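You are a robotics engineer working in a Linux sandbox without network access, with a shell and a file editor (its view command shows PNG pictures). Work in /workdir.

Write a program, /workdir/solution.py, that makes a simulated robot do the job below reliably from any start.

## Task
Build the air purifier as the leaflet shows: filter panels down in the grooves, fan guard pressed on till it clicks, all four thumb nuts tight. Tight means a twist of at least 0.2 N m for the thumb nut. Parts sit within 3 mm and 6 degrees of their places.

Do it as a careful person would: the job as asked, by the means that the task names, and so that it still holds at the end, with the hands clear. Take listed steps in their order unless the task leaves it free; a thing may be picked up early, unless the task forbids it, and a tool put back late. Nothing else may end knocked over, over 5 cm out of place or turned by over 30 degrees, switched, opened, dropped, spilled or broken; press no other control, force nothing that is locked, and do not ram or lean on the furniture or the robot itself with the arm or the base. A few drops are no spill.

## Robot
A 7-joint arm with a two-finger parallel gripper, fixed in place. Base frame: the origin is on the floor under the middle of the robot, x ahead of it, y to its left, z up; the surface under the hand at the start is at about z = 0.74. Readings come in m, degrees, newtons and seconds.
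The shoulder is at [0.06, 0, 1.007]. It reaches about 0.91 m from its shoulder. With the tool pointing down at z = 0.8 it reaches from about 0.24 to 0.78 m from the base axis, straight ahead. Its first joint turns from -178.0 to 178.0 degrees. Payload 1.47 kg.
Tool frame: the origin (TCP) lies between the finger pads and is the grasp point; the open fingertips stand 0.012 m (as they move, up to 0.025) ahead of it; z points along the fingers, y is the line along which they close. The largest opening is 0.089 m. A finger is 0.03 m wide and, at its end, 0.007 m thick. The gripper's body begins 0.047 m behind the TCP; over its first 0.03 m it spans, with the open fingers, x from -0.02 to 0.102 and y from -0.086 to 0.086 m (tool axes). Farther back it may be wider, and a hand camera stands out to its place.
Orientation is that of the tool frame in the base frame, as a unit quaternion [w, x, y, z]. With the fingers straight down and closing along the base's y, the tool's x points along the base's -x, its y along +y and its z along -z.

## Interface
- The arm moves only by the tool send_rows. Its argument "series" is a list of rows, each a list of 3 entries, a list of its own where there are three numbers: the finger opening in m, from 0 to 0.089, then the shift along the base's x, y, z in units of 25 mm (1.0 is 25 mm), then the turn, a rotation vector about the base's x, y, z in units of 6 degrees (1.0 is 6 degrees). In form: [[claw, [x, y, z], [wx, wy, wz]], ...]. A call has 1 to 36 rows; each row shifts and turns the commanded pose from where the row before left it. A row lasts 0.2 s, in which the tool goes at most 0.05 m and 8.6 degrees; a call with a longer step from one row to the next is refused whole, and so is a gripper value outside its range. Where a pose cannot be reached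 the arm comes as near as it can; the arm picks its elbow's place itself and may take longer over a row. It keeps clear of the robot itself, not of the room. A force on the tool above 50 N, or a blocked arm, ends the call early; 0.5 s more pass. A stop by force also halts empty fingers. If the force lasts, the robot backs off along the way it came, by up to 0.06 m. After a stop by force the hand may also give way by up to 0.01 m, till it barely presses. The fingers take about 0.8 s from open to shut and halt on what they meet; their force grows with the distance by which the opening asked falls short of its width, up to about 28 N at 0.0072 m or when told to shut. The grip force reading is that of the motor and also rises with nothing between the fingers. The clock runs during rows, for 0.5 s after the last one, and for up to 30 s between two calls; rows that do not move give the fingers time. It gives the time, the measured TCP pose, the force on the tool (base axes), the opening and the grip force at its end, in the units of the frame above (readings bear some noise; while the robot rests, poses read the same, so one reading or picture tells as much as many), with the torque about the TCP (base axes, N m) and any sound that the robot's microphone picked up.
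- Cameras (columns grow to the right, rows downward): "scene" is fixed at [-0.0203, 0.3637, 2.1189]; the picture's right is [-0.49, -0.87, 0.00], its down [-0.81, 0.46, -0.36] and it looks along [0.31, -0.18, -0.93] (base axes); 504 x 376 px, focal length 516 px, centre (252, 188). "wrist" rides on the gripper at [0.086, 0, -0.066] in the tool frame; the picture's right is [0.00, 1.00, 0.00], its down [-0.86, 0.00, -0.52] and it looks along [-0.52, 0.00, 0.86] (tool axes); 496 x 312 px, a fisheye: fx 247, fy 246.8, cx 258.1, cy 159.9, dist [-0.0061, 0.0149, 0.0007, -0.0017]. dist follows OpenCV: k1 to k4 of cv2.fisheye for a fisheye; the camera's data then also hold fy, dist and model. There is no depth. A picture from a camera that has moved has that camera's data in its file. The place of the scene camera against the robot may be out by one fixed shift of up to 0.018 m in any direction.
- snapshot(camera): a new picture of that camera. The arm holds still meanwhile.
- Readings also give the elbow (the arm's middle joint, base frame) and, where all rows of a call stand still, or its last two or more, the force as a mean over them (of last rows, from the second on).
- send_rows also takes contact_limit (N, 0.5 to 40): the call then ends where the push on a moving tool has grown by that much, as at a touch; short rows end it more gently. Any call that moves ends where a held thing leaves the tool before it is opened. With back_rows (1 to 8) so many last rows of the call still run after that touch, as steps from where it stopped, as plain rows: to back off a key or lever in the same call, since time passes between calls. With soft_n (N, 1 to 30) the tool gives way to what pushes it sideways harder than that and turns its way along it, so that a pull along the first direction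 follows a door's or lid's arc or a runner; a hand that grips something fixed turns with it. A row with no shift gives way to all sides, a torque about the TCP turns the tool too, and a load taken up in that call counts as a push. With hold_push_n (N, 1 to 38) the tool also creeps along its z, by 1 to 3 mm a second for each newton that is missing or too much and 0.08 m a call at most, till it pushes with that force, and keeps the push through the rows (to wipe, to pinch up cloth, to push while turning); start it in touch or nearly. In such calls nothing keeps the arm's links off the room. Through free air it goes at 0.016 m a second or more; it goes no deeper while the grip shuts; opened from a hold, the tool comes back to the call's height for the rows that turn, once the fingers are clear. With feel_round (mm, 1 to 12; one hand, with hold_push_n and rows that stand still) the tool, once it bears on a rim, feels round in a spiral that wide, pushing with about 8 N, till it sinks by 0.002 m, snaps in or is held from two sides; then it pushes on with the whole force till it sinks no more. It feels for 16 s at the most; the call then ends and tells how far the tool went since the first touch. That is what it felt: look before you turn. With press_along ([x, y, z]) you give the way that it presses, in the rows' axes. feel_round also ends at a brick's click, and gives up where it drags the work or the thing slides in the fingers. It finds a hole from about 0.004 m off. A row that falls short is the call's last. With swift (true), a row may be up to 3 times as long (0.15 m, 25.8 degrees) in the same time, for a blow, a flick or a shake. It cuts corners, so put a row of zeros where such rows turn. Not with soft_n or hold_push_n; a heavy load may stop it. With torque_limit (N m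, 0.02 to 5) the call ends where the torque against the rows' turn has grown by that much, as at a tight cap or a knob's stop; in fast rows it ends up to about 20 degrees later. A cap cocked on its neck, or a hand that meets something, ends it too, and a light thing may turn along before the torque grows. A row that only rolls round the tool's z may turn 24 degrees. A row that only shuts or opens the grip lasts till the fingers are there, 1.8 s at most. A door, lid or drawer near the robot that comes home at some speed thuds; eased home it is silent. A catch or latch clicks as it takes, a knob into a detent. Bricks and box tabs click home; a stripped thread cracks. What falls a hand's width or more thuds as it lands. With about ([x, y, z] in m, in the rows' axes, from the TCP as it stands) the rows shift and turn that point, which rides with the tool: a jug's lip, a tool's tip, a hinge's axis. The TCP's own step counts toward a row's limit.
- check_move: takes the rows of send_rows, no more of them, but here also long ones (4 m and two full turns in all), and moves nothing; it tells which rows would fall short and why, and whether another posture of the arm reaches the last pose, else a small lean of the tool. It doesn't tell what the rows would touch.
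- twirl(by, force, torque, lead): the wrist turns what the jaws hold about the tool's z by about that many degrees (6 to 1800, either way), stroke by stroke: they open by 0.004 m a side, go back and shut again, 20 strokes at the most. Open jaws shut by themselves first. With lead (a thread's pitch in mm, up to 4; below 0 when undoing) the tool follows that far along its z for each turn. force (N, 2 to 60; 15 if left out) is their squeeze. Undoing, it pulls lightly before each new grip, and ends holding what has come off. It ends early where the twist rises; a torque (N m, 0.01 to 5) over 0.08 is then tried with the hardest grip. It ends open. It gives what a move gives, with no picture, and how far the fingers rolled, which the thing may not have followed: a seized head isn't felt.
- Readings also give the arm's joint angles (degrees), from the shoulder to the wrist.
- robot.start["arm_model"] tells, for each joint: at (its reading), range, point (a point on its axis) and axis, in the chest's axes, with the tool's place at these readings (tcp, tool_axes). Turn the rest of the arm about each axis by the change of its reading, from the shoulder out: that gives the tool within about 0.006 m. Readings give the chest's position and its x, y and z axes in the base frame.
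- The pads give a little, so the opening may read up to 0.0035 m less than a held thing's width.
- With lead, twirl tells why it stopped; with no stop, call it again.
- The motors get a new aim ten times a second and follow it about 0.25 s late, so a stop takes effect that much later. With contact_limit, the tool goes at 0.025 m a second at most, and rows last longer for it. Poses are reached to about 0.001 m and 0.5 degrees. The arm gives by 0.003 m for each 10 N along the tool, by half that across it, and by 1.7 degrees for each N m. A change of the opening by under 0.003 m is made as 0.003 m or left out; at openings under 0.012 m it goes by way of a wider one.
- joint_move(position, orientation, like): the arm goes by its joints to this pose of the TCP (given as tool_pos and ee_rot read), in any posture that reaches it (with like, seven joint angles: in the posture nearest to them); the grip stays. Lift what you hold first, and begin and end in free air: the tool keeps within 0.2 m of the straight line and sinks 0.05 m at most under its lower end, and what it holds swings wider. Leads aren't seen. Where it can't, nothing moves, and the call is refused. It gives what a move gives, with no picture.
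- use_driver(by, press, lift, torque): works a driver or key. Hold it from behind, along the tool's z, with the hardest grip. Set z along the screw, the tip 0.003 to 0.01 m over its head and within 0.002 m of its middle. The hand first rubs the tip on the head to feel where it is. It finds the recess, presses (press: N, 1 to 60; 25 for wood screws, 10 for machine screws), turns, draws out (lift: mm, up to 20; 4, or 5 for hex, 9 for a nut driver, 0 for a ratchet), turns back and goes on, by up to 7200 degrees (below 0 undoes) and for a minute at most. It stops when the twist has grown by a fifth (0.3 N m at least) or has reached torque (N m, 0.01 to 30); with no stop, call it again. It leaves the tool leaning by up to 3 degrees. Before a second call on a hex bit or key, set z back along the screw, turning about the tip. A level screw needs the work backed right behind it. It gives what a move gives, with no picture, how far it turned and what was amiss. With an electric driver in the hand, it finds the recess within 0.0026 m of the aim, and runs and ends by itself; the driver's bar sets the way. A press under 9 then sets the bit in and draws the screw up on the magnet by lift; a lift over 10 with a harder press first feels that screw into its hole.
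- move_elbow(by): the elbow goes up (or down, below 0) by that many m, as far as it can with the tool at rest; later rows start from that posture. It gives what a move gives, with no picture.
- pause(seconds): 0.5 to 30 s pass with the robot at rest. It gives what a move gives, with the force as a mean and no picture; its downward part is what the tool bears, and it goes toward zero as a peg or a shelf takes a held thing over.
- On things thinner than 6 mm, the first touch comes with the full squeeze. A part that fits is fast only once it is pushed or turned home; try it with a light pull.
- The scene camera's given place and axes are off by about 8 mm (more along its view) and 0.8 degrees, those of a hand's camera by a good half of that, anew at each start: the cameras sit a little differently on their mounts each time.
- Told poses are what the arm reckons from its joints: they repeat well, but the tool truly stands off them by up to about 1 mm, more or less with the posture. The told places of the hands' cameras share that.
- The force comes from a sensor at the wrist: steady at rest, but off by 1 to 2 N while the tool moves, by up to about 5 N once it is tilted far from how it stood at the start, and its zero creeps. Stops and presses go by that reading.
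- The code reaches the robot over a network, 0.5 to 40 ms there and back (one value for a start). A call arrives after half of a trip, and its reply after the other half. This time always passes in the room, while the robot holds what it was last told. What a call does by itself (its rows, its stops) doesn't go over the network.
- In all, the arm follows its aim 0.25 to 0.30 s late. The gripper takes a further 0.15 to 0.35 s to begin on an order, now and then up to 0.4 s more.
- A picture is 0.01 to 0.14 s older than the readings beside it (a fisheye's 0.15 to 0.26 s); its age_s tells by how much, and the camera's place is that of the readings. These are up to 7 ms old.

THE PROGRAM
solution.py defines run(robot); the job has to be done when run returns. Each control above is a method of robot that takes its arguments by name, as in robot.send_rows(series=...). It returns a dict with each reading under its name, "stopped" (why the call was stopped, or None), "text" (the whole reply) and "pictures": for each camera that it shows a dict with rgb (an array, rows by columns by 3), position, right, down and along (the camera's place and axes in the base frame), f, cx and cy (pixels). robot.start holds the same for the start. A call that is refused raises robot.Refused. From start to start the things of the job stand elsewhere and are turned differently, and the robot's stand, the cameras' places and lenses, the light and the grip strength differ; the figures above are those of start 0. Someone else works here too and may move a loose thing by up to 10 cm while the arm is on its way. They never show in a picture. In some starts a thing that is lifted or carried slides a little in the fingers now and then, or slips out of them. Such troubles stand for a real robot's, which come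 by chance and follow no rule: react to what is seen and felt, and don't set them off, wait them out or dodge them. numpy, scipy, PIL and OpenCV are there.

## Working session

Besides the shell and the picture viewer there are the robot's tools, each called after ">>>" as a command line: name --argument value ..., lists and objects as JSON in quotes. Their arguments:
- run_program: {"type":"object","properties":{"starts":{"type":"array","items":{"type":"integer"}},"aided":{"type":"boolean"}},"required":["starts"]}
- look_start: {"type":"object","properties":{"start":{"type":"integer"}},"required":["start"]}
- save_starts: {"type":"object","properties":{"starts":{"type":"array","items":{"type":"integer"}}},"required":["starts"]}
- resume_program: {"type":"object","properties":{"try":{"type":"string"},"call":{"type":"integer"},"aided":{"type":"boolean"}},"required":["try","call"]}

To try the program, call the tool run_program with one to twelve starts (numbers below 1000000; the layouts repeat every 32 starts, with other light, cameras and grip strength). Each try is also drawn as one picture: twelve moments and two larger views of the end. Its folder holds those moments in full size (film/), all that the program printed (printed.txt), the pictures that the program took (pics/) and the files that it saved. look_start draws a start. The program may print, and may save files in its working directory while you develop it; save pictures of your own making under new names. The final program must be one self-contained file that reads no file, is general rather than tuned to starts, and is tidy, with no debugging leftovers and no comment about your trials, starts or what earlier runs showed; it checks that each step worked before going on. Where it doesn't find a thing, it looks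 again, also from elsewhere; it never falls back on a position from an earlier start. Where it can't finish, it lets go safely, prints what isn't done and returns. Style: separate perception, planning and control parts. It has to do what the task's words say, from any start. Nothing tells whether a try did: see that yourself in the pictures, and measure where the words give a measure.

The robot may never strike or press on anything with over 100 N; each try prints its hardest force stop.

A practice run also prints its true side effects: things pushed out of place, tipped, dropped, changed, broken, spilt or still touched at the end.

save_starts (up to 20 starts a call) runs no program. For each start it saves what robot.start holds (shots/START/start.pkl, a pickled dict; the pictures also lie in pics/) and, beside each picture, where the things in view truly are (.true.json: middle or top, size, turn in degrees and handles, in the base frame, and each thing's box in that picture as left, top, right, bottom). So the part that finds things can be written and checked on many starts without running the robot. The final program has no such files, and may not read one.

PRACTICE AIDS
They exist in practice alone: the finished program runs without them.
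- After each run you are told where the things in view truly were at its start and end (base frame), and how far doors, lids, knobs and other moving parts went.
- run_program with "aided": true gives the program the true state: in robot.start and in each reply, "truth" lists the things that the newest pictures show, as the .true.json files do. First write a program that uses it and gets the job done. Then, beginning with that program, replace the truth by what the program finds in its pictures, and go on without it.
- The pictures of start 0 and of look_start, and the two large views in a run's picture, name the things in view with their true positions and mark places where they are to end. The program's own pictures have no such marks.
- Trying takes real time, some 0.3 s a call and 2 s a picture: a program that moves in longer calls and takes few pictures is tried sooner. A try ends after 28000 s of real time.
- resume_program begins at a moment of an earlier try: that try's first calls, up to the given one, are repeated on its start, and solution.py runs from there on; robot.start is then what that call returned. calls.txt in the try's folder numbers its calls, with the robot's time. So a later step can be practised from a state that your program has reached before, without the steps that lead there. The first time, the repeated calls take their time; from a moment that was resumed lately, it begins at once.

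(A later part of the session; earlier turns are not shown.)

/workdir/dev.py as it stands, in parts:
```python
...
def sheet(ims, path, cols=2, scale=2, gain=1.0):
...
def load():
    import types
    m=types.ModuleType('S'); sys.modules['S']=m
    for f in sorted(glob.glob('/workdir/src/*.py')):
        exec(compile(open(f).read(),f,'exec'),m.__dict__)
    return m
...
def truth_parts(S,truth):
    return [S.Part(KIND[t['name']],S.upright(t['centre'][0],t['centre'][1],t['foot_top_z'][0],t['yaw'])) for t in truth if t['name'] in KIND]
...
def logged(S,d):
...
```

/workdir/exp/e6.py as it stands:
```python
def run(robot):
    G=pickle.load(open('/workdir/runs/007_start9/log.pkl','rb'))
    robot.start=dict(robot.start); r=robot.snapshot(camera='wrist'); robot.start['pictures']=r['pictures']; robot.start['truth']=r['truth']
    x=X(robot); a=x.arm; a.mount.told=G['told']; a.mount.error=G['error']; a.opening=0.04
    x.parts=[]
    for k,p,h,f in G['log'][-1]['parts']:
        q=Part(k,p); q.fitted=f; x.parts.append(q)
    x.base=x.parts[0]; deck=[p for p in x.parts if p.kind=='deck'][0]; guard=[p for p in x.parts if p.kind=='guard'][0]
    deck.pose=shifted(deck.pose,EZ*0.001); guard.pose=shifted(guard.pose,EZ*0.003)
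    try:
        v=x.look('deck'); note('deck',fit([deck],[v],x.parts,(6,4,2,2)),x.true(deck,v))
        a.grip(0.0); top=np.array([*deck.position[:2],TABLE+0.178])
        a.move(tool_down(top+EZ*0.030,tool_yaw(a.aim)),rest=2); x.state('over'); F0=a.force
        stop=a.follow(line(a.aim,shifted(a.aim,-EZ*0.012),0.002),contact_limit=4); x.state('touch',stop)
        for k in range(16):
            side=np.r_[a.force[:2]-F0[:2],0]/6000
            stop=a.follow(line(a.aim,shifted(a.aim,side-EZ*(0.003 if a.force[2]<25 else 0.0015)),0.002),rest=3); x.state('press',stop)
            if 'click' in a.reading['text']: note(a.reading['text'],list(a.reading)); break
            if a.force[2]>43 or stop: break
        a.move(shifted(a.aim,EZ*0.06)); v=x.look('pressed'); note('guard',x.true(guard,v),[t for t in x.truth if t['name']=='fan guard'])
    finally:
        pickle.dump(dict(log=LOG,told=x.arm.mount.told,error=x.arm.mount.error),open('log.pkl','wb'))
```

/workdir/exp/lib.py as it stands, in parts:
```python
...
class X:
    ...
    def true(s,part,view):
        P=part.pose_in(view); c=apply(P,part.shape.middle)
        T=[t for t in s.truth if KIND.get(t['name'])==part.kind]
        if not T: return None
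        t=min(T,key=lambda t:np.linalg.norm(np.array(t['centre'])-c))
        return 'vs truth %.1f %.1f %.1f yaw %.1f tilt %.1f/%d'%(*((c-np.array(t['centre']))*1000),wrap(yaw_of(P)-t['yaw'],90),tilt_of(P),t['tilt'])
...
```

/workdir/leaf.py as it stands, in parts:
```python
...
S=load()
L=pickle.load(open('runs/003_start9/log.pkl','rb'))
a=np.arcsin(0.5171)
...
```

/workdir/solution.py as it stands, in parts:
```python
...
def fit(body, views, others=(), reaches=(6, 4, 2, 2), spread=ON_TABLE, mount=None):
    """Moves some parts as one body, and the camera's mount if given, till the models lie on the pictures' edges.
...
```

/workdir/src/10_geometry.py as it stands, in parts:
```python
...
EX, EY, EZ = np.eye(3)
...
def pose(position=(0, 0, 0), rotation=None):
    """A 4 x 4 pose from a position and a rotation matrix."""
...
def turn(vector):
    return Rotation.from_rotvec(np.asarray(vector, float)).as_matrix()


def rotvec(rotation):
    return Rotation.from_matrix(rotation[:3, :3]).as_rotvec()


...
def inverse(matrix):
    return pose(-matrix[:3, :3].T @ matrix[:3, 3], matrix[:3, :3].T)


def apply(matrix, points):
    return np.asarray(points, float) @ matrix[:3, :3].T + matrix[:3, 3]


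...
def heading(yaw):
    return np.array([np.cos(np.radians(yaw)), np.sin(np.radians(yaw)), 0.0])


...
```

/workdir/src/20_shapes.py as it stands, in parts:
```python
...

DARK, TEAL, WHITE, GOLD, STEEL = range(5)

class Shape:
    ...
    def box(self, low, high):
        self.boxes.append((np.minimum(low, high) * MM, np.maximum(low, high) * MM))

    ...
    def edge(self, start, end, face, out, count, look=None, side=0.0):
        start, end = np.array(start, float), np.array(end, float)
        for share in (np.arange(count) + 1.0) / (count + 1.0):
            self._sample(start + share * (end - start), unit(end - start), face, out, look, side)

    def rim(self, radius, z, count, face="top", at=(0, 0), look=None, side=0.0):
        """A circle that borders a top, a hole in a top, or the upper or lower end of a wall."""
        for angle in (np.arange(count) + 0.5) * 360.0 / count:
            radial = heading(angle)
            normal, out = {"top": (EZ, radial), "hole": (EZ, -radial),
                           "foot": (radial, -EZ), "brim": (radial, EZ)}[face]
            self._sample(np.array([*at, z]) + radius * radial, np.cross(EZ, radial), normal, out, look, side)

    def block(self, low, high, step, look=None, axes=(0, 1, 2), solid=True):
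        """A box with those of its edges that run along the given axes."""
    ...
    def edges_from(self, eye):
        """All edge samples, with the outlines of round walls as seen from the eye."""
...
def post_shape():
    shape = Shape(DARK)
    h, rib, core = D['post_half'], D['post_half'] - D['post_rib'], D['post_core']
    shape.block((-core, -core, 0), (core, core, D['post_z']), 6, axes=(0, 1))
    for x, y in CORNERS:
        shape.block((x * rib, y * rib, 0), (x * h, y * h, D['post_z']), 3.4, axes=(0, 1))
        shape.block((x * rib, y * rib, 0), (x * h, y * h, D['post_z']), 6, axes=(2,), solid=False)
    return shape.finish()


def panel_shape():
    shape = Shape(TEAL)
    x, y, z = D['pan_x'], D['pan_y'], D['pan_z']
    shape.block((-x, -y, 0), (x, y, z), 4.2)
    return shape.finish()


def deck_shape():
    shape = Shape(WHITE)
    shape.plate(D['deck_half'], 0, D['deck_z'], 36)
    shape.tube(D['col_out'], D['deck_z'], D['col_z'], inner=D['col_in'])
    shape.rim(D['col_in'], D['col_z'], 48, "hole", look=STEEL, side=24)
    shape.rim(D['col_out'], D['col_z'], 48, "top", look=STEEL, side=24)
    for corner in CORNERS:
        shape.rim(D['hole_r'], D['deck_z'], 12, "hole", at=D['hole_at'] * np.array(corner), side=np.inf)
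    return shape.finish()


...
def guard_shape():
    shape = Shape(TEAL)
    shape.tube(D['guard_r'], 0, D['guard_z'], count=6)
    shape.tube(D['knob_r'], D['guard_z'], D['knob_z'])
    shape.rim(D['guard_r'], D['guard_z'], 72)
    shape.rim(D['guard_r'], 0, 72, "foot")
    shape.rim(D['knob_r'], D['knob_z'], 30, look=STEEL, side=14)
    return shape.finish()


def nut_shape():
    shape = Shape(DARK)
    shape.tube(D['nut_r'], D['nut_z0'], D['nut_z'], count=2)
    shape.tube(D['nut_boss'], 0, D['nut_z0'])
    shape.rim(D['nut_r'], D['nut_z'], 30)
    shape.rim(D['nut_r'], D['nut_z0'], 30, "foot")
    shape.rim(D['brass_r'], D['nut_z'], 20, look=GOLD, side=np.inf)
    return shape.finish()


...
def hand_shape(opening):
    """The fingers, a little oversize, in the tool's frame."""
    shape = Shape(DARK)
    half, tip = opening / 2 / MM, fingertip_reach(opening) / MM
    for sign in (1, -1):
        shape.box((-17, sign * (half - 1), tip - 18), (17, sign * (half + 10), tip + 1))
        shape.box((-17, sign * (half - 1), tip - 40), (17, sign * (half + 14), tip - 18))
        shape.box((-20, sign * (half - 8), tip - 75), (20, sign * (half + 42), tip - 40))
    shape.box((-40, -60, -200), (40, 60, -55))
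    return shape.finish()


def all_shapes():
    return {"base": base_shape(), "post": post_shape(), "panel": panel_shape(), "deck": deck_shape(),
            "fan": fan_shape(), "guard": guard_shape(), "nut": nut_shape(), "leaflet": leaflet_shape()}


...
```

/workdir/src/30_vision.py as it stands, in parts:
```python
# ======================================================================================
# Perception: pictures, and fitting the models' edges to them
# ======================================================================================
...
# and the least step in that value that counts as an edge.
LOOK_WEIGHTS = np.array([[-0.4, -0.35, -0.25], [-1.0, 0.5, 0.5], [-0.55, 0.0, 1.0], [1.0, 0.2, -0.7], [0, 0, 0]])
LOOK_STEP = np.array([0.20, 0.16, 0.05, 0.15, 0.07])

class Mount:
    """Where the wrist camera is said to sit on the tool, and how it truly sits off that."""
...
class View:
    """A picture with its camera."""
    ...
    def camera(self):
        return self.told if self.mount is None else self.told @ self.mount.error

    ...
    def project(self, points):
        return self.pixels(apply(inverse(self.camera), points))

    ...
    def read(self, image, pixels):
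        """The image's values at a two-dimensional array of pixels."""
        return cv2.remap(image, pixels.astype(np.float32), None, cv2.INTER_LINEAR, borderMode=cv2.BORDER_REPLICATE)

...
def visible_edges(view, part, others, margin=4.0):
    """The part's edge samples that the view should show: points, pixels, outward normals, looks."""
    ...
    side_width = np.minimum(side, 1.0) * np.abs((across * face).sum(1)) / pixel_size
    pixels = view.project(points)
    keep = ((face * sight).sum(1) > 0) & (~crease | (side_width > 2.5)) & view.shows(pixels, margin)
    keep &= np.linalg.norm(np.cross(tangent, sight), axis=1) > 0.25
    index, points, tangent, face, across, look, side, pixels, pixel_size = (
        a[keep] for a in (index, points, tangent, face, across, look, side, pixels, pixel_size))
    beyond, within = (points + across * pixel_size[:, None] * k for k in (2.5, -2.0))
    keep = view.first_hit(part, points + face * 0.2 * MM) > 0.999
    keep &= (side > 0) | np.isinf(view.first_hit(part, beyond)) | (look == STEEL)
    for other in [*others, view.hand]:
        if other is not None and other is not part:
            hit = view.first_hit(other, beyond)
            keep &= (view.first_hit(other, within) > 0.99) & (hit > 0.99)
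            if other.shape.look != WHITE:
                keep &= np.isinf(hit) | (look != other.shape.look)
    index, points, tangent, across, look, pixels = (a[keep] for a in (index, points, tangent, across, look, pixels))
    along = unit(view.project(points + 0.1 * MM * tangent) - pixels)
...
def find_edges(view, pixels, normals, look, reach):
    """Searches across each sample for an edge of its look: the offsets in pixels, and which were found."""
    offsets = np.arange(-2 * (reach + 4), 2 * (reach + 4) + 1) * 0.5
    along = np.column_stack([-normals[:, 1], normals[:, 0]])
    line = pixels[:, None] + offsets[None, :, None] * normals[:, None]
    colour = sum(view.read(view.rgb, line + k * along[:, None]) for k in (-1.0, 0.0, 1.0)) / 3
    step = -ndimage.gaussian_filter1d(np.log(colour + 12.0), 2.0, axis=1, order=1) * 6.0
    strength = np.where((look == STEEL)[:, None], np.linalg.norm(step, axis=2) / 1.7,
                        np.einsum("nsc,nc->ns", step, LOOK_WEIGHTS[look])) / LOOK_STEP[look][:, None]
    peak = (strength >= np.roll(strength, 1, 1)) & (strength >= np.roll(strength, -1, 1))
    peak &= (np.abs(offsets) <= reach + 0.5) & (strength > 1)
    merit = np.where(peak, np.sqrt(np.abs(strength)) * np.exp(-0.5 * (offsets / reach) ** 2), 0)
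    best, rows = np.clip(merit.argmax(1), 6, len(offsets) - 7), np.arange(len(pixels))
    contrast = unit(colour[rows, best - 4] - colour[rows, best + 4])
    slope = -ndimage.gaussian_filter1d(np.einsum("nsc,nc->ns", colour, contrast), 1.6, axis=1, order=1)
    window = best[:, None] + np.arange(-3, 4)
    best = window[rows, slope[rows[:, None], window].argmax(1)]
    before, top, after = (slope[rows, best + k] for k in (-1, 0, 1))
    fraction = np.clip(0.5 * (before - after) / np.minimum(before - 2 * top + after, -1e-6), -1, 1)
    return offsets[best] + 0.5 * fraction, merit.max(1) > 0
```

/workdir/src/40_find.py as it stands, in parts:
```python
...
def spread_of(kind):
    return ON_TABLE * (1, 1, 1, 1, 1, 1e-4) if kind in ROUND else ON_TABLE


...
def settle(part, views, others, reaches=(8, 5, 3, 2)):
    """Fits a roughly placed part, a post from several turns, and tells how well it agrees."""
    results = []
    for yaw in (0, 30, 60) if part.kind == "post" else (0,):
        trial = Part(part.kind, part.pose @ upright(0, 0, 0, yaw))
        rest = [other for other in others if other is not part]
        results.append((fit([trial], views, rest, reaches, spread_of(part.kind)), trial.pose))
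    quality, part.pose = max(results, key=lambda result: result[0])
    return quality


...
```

View /workdir/tmp.png

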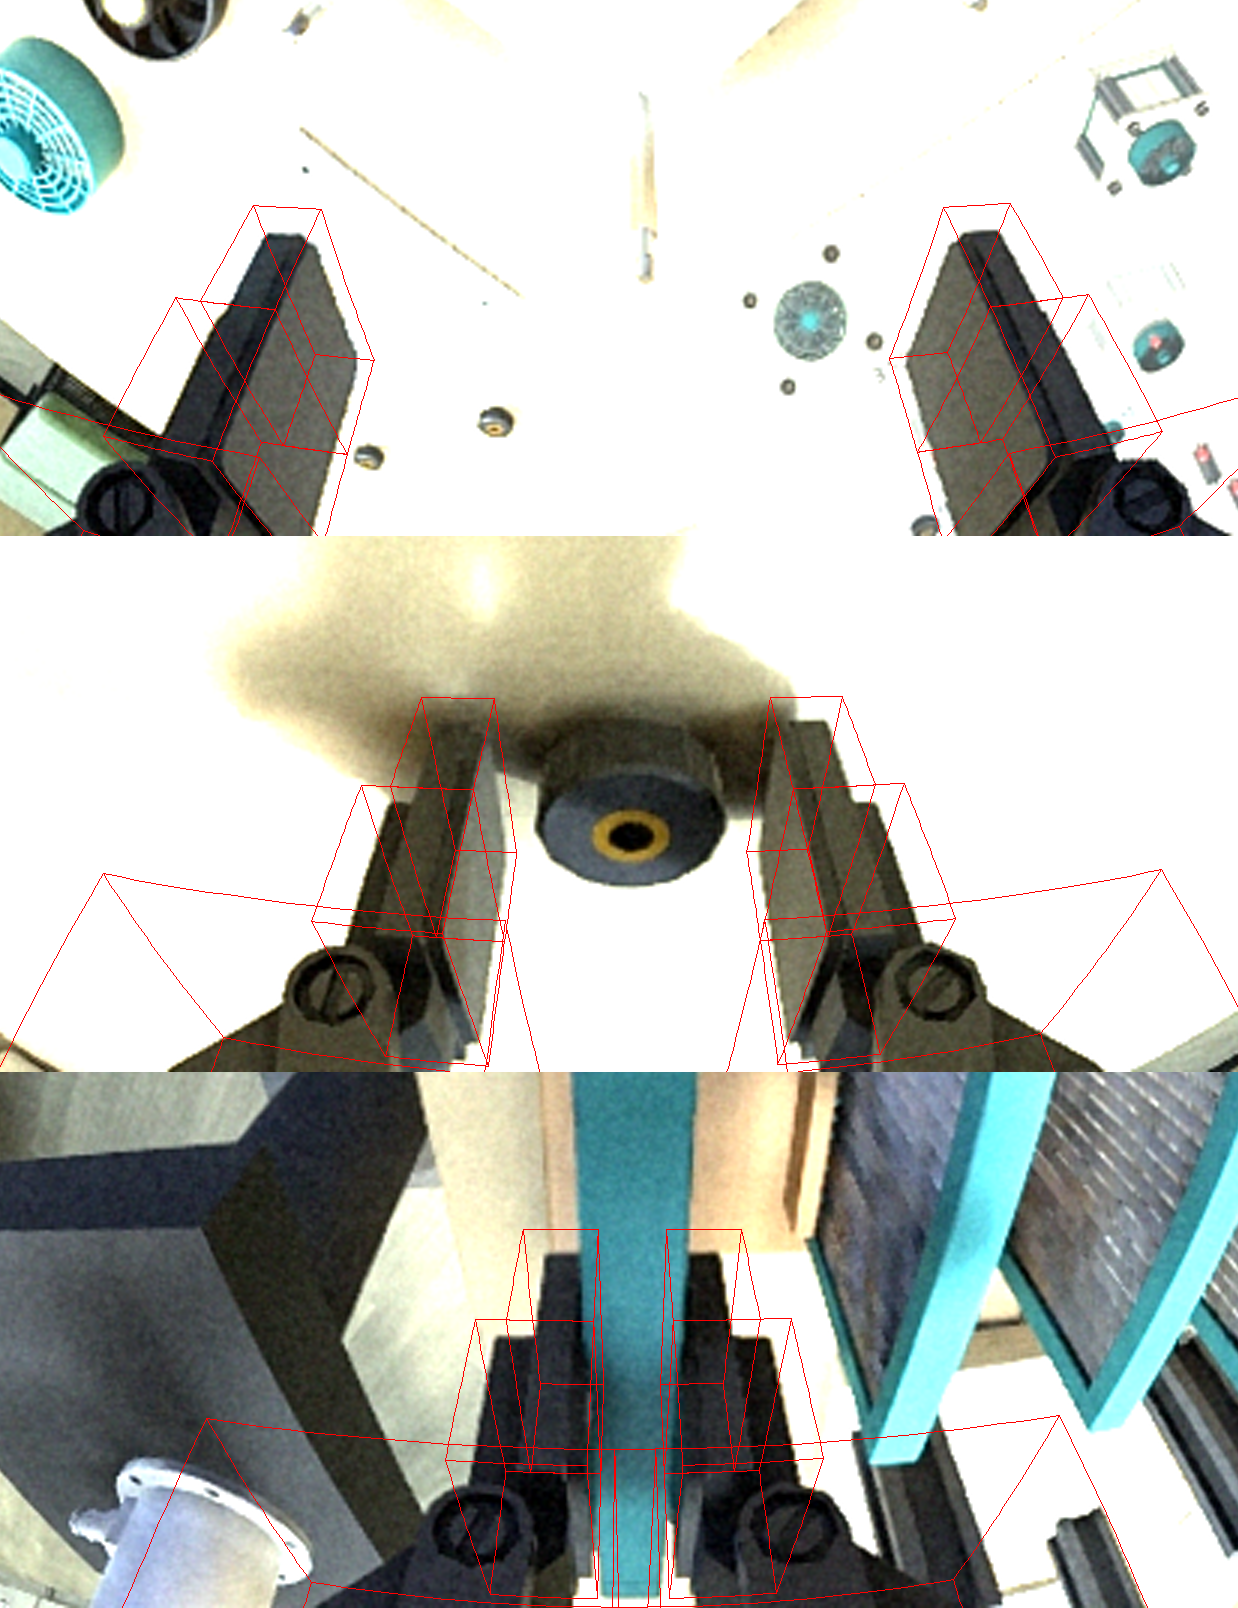

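```bash
cd /workdir && python - <<'E'
s=open('src/20_shapes.py').read()
s=s.replace("DARK, TEAL, WHITE, GOLD, STEEL = range(5)","DARK, TEAL, WHITE, GOLD, STEEL, CREASE = range(6)      # how a face looks; a crease may not show at all")
s=s.replace('''        shape.block((x * rib, y * rib, 0), (x * h, y * h, D['post_z']), 6, axes=(2,), solid=False)
''','''        shape.block((x * rib, y * rib, 0), (x * h, y * h, D['post_z']), 6, axes=(2,), solid=False)
    for angle in range(0, 360, 90):
        out, along, top = heading(angle), heading(angle + 90), D['post_z'] * EZ
        for depth, start, end, count, side in ((h, -h, -rib, 3, 7), (h, rib, h, 3, 7), (core, -rib, rib, 5, 4)):
            shape.edge(top + depth * out + start * along, top + depth * out + end * along, out, EZ, count, CREASE, side)
        bore = top + D['post_bore'] * out
        shape.edge(bore - 5 * along, bore + 5 * along, -out, EZ, 4, CREASE, 4)
''')
s=s.replace('''    shape.block((-core, -core, 0), (core, core, D['post_z']), 6, axes=(0, 1))
''','''    shape.block((-core, -core, 0), (core, core, D['post_z']), 4, axes=(0, 1))
''')
s=s.replace("        shape.edge(bore - 5 * along, bore + 5 * along, -out, EZ, 4, CREASE, 4)\n","        shape.edge(bore - 5 * along, bore + 5 * along, EZ, -out, 4, CREASE, 10)\n")
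s=s.replace('''    shape.block((-x, -y, 0), (x, y, z), 4.2)
''','''    shape.block((-x, -y, 0), (x, y, z), 4.2)
    for sign in (1, -1):
        shape.edge((sign * x, -y, z), (sign * x, y, z), EZ, sign * EX, 8, CREASE, z)
''')
s=s.replace('''    shape.rim(D['knob_r'], D['knob_z'], 30, look=STEEL, side=14)
''','''    shape.rim(D['guard_r'], D['guard_z'], 72, "brim", look=CREASE, side=3)
    shape.rim(D['knob_r'], D['knob_z'], 30, look=CREASE, side=14)
''')
s=s.replace('''    shape.rim(D['brass_r'], D['nut_z'], 20, look=GOLD, side=np.inf)
''','''    shape.rim(D['brass_r'], D['nut_z'], 20, look=GOLD, side=np.inf)
    shape.rim(D['nut_bore'], D['nut_z'], 12, "hole", look=CREASE, side=6)
''')
s=s.replace('''    shape.rim(D['col_in'], D['col_z'], 48, "hole", look=STEEL, side=24)
    shape.rim(D['col_out'], D['col_z'], 48, "top", look=STEEL, side=24)
''','''    shape.rim(D['col_in'], D['col_z'], 48, "hole", look=CREASE, side=22)
    shape.rim(D['col_out'], D['col_z'], 48, "top", look=CREASE, side=22)
''')
a=s.index("        shape.box((-17, sign * (half - 1), tip - 18)"); b=s.index("    shape.box((-40, -60, -200)")
s=s[:a]+'''        shape.box((-15.5, sign * (half - 0.3), tip - 18), (15.5, sign * (half + 8), tip + 0.5))
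        shape.box((-15.5, sign * (half - 0.3), tip - 46), (15.5, sign * (half + 12), tip - 18))
        shape.box((-18, sign * (half + 2), tip - 80), (18, sign * (half + 22), tip - 46))
        shape.box((-18, sign * (half + 22), tip - 80), (18, sign * (half + 42), tip - 53))
'''+s[b:]
open('src/20_shapes.py','w').write(s)
s=open('src/30_vision.py').read()
s=s.replace("[1.0, 0.2, -0.7], [0, 0, 0]])","[1.0, 0.2, -0.7],\n                         [0, 0, 0], [0, 0, 0]])").replace("0.15, 0.07])","0.15, 0.07, 0.09])")
s=s.replace("(look == STEEL)","(look >= STEEL)")
open('src/30_vision.py','w').write(s)
E
cat > src/35_fit.py <<'E'


# How far a pose may be from its guess, along and about the base frame's axes (m, radians).
ON_TABLE = np.array([0.05, 0.05, 1e-5, 1e-5, 1e-5, 0.5])
MOUNT_SPREAD = np.array([0.005, 0.005, 0.008, 0.01, 0.01, 0.01])
PIXEL_NOISE = 0.6


class Sighting:
    """The edges found for one part in one view, each a line on which a model point should lie."""

    def __init__(self, view, part, others, reach):
        self.view, self.part = view, part
        points, pixels, normals, look, index = visible_edges(view, part, others)
        offsets, found = find_edges(view, pixels, normals, look, reach)
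        self.expected = int((found | (look != CREASE)).sum())
        self.points = apply(inverse(part.pose), points[found])
        self.normals, self.index = normals[found], index[found]
        self.targets = pixels[found] + offsets[found, None] * self.normals

    def errors(self):
        return ((self.view.project(apply(self.part.pose, self.points)) - self.targets) * self.normals).sum(1)

    def linearised(self, pivot):
        """The errors in pixels, and their slopes by a motion about the pivot and by the camera's mount."""
        into, points = inverse(self.view.camera), apply(self.part.pose, self.points)
        local = apply(into, points)
        pixels = self.view.pixels(local)
        slope = np.column_stack([((self.view.pixels(local + 1e-6 * axis) - pixels) * self.normals).sum(1) * 1e6
                                 for axis in np.eye(3)])
        outer = slope @ into[:3, :3]
        slopes = np.hstack([outer, np.cross(points - pivot, outer), -slope, -np.cross(local, slope)])
        return ((pixels - self.targets) * self.normals).sum(1), slopes


def robust_weights(errors, scale):
    return np.maximum(1 - (errors / scale) ** 2, 0) ** 2 / PIXEL_NOISE ** 2


class Fit:
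    """Moves some parts as one body, and the camera's mount if given, till the models lie on the pictures' edges.

    agreement is the share of the expected edges that then lie where the models have them;
    doubt is how loosely those edges fix the body's place on the table (m).
    """

    def __init__(self, body, views, others=(), reaches=(6, 4, 2, 2), spread=ON_TABLE, pivot=None, mount=None):
        scene = [*body, *(other for other in others if other not in body)]
        stiffness = np.r_[spread, MOUNT_SPREAD if mount else np.full(6, 1e-7)] ** -2.0
        pivot, moved = body[0].position if pivot is None else pivot, np.zeros(12)
        for reach in reaches:
            sightings = [Sighting(view, part, scene, reach) for part in body for view in views]
            for scale in (1.5 * reach, reach, max(0.7 * reach, 1.2)):
                normal, gradient = np.zeros((12, 12)), stiffness * moved
                for errors, slopes in (sighting.linearised(pivot) for sighting in sightings if len(sighting.points)):
                    weighted = slopes * robust_weights(errors, scale)[:, None]
                    normal += weighted.T @ slopes
                    gradient += weighted.T @ errors
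                change = -np.linalg.solve(normal + np.diag(stiffness), gradient)
                motion = pose(pivot + change[:3], turn(change[3:6])) @ pose(-pivot)
                pivot, moved = pivot + change[:3], moved + change
                for part in body:
                    part.pose = motion @ part.pose
                if mount:
                    mount.error = mount.error @ pose(change[6:9], turn(change[9:]))
        self.agreeing = sum(int((np.abs(sighting.errors()) < 1.2).sum()) for sighting in sightings)
        self.expected = sum(sighting.expected for sighting in sightings)
        self.agreement = self.agreeing / max(self.expected, 12)
        level = np.ix_([0, 1, 5], [0, 1, 5])
        variances = np.diag(np.linalg.inv(normal[level] + np.diag([1.0, 1.0, 1.0 / spread[5] ** 2])))
        self.doubt = float(np.sqrt(variances @ (1, 1, body[0].shape.radius ** 2)))
E
python - <<'E'
s=open('/workdir/src/30_vision.py').read()
s=s.replace('''    offsets = np.arange(-2 * (reach + 4), 2 * (reach + 4) + 1) * 0.5
''','''    if not len(pixels):
        return np.zeros(0), np.zeros(0, bool)
    offsets = np.arange(-2 * (reach + 4), 2 * (reach + 4) + 1) * 0.5
''')
open('/workdir/src/30_vision.py','w').write(s)
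s=open('/workdir/src/40_find.py').read()
s=s.replace("fit([trial], views, rest, reaches, spread_of(part.kind)), trial.pose","Fit([trial], views, rest, reaches, spread_of(part.kind)).agreement, trial.pose")
open('/workdir/src/40_find.py','w').write(s)
E
cat > dims.py <<'E'
from dev import *
import time
def fit_dims(S,groups,keys,reaches=(3,2,2,2),priors={},vs=(0.0004,0.001)):
    """groups: list of (views, [(part, spread)], others)"""
    D=S.D; col=0; C={}; stiff=[]
    def alloc(o,sp):
        nonlocal col
        if id(o) not in C: C[id(o)]=(col,o); col+=6; stiff.extend(sp)
    for V,PS,O in groups:
        for v in V: alloc(v.mount,S.MOUNT_SPREAD); alloc(v,[vs[0]]*3+[vs[1]]*3)
        for p,sp in PS: alloc(p,sp)
    nK=len(keys); N=col+nK; stiff=np.r_[stiff,[priors.get(k,3.) for k in keys]]**-2.; moved=np.zeros(N)
    for reach in reaches:
        base=S.all_shapes(); alt={}
        for k in keys:
            D[k]+=1e-3; alt[k]=S.all_shapes(); D[k]-=1e-3
        H=np.diag(stiff); g=stiff*moved; res={}
        for V,PS,O in groups:
            for p in O+[p for p,_ in PS]: p.shape=base[p.kind]
            for v in V:
                for p,_ in PS:
                    if np.linalg.norm(p.position-v.camera[:3,3])>0.42: continue
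                    s=S.Sighting(v,p,O,reach)
                    if len(s.points)<8: continue
                    e,J=s.linearised(p.position)
                    if (np.abs(e)<1.5).sum()<0.5*s.expected: continue
                    eye=S.apply(S.inverse(p.pose),v.camera[:3,3]); R0=p.shape.edges_from(eye); r0=R0[s.index,:3]
                    bk=np.zeros((len(e),nK))
                    for a,k in enumerate(keys):
                        if OWN[k]!=p.kind: continue
                        r1=alt[k][p.kind].edges_from(eye)
                        if len(r1)!=len(R0): continue
                        bk[:,a]=((((r1[s.index,:3]-r0)/1e-3)@p.pose[:3,:3].T)*J[:,:3]).sum(1)
                    J=np.hstack([J,J[:,6:],bk]); c=np.r_[[C[id(o)][0]+i for o in (p,v.mount,v) for i in range(6)],col:N]
                    W=J*S.robust_weights(e,max(reach,1.5))[:,None]
                    H[np.ix_(c,c)]+=W.T@J; g[c]+=W.T@e
                    res.setdefault(p.kind,[]).extend(e)
        ch=-np.linalg.solve(H,g); moved+=ch
        for c,o in C.values():
            m=ch[c:c+6]; T=S.pose(m[:3],S.turn(m[3:]))
            if isinstance(o,S.Part): o.pose=S.pose(o.position+m[:3],T[:3,:3]@o.pose[:3,:3])
            elif isinstance(o,S.Mount): o.error=o.error@T
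            else: o.told=o.told@T
        for a,k in enumerate(keys): D[k]+=ch[col+a]
    print(' '.join('%s=%.2f'%(k,D[k]) for k in keys))
    print({k:round(float(np.median(np.abs(v))),3) for k,v in res.items()})
    for c,o in C.values():
        if isinstance(o,S.Mount): print('mount',(o.error[:3,3]*1000).round(2),np.degrees(S.rotvec(o.error)).round(3))
    pv=np.array([moved[c:c+6] for c,o in C.values() if isinstance(o,S.View)]); print('view sd',(pv[:,:3].std(0)*1000).round(2),np.degrees(pv[:,3:].std(0)).round(3))
KEYS=dict(base='base_half base_z rod_half tip_r',post='post_half post_rib post_core post_bore post_z',panel='pan_x pan_y pan_z',deck='deck_half deck_z hole_r col_out col_in col_z',fan='fan_r fan_z hub_z gold_r',guard='guard_r guard_z knob_r knob_z',nut='nut_r nut_z0 nut_z brass_r nut_bore')
OWN={k:o for o,v in KEYS.items() for k in v.split()}
def run_groups(S,L,skip=()):
    """groups of empty-handed views; heights from the truth"""
    out=[]; cur=[]
    for e in L+[('end',None,None,None)]:
        if e[0] in ('calib','pre','open','after'): cur.append(e)
        elif cur:
            P=cur[-1][2]
            for p in P:
                if p.fitted: p.pose[2,3]=0.74+dict(post=.025,panel=.025,deck=.115,fan=.125,guard=.126,nut=.123)[p.kind]
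            out.append(([c[1] for c in cur],[(p,S.spread_of(p.kind)*[.03,.03,1,1,1,.1]) for p in P],P)); cur=[]
    return out
if __name__=='__main__':
    S=load(); t0=time.time(); G=[]
    L=logged(S,'007_start9'); M=logged(S,'008_start9')
    for e in M: e[1].mount=L[0][1].mount
    g=run_groups(S,L); G+=g[:1]+g[2:]+run_groups(S,M)
    A=pickle.load(open('runs/003_start9/log.pkl','rb')); V=[S.View(r['pictures']['wrist'],L[0][1].mount,0.089) for r in A[:33]]
    P=logged(S,'007_start9')[0][2]; G.append((V,[(p,S.spread_of(p.kind)) for p in P],P))
    for s in (1,3,13,15):
        H=pickle.load(open(f'runs/006_start{s}/log.pkl','rb')); m=S.Mount(H['mount']); V=[S.View(e['pic'],m,0.089) for e in H['log']]
        P=truth_parts(S,H['start']['truth']); S.Fit(P[:1],V[-4:],P,(20,14,8,5,3,2),mount=m); G.append((V,[(p,S.spread_of(p.kind)) for p in P],P))
    fit_dims(S,G,list(OWN),reaches=(4,3,3,2,2,2)); print(time.time()-t0)
E
python dims.py
```

```text
base_half=83.57 base_z=22.98 rod_half=3.75 tip_r=2.93 post_half=13.79 post_rib=7.11 post_core=9.00 post_bore=4.87 post_z=89.29 pan_x=56.00 pan_y=5.76 pan_z=88.20 deck_half=83.92 deck_z=7.32 hole_r=3.62 col_out=49.44 col_in=44.72 col_z=28.47 fan_r=43.68 fan_z=16.37 hub_z=32.85 gold_r=11.11 guard_r=53.10 guard_z=37.36 knob_r=15.02 knob_z=49.92 nut_r=13.11 nut_z0=4.25 nut_z=15.17 brass_r=5.70 nut_bore=2.78
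{'base': 0.157, 'panel': 0.161, 'fan': 0.168, 'deck': 0.115, 'post': 0.206, 'guard': 0.225, 'nut': 0.302}
mount [-0.53 -0.09  8.47] [-0.002 -0.176  0.12 ]
mount [-3.3   2.39 -8.78] [-0.38  -0.394 -0.187]
mount [ 1.47  4.94 -0.15] [-0.473 -0.324  0.223]
mount [ 6.49  0.26 -3.36] [0.141 0.016 0.222]
mount [-1.75  2.67 -0.4 ] [-0.012  0.048  0.34 ]
view sd [0.18 0.2  0.24] [0.042 0.041 0.033]
26.19203472137451
```

```bash
cd /workdir && python - <<'E'
import pickle,json,numpy as np
for s in range(16):
    d=pickle.load(open(f'shots/{s}/start.pkl','rb')); T=json.load(open(f'shots/{s}/pics/000_scene.true.json'))['things']
    b=lambda p:np.degrees(np.arctan2(p[1],p[0]-.06))
    b0=b(d['tool_pos']); bs=[b(t['centre'])-b0 for t in T]
    print(s,'start %.0f r %.2f z %.2f base %+.0f range %+.0f %+.0f j7 %.0f'%(b0,np.hypot(d['tool_pos'][0]-.06,d['tool_pos'][1]),d['tool_pos'][2],bs[0],min(bs),max(bs),d['joint angles'][6]))
E
python - <<'E'
import sys; sys.path.insert(0,'/workdir')
from dev import *
ims=[]
for s in (0,2,3,4,6,8):
    G=pickle.load(open(f'/workdir/runs/006_start{s}/log.pkl','rb')); L=[e for e in G['log'] if e['tag']=='survey']
    ims+=[L[0]['pic']['rgb'],L[-1]['pic']['rgb']]
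sheet(ims,'/workdir/tmp.png',cols=4,scale=0.75)
E
```

```text
0 start 29 r 0.31 z 1.00 base -10 range -74 +36 j7 -139
1 start -23 r 0.42 z 1.04 base +33 range -24 +82 j7 153
2 start 16 r 0.41 z 1.05 base +34 range -16 +76 j7 -139
3 start 28 r 0.44 z 1.01 base -12 range -83 +25 j7 -151
4 start -5 r 0.37 z 1.07 base +8 range -51 +65 j7 -150
5 start 39 r 0.49 z 1.02 base -11 range -88 +25 j7 -141
6 start 76 r 0.44 z 1.00 base -18 range -71 +25 j7 -105
7 start 61 r 0.33 z 1.05 base -44 range -102 -4 j7 -119
8 start 70 r 0.33 z 1.09 base -4 range -65 +28 j7 -110
9 start 41 r 0.42 z 1.08 base -30 range -84 +11 j7 -139
10 start 31 r 0.41 z 1.02 base +1 range -70 +29 j7 -144
11 start -39 r 0.49 z 1.02 base +41 range -3 +92 j7 141
12 start 3 r 0.36 z 1.03 base +18 range -47 +47 j7 -142
13 start 64 r 0.49 z 1.08 base -38 range -105 -3 j7 -116
14 start -31 r 0.48 z 1.00 base +60 range -0 +94 j7 149
15 start 38 r 0.47 z 1.00 base -31 range -90 +23 j7 -142
```

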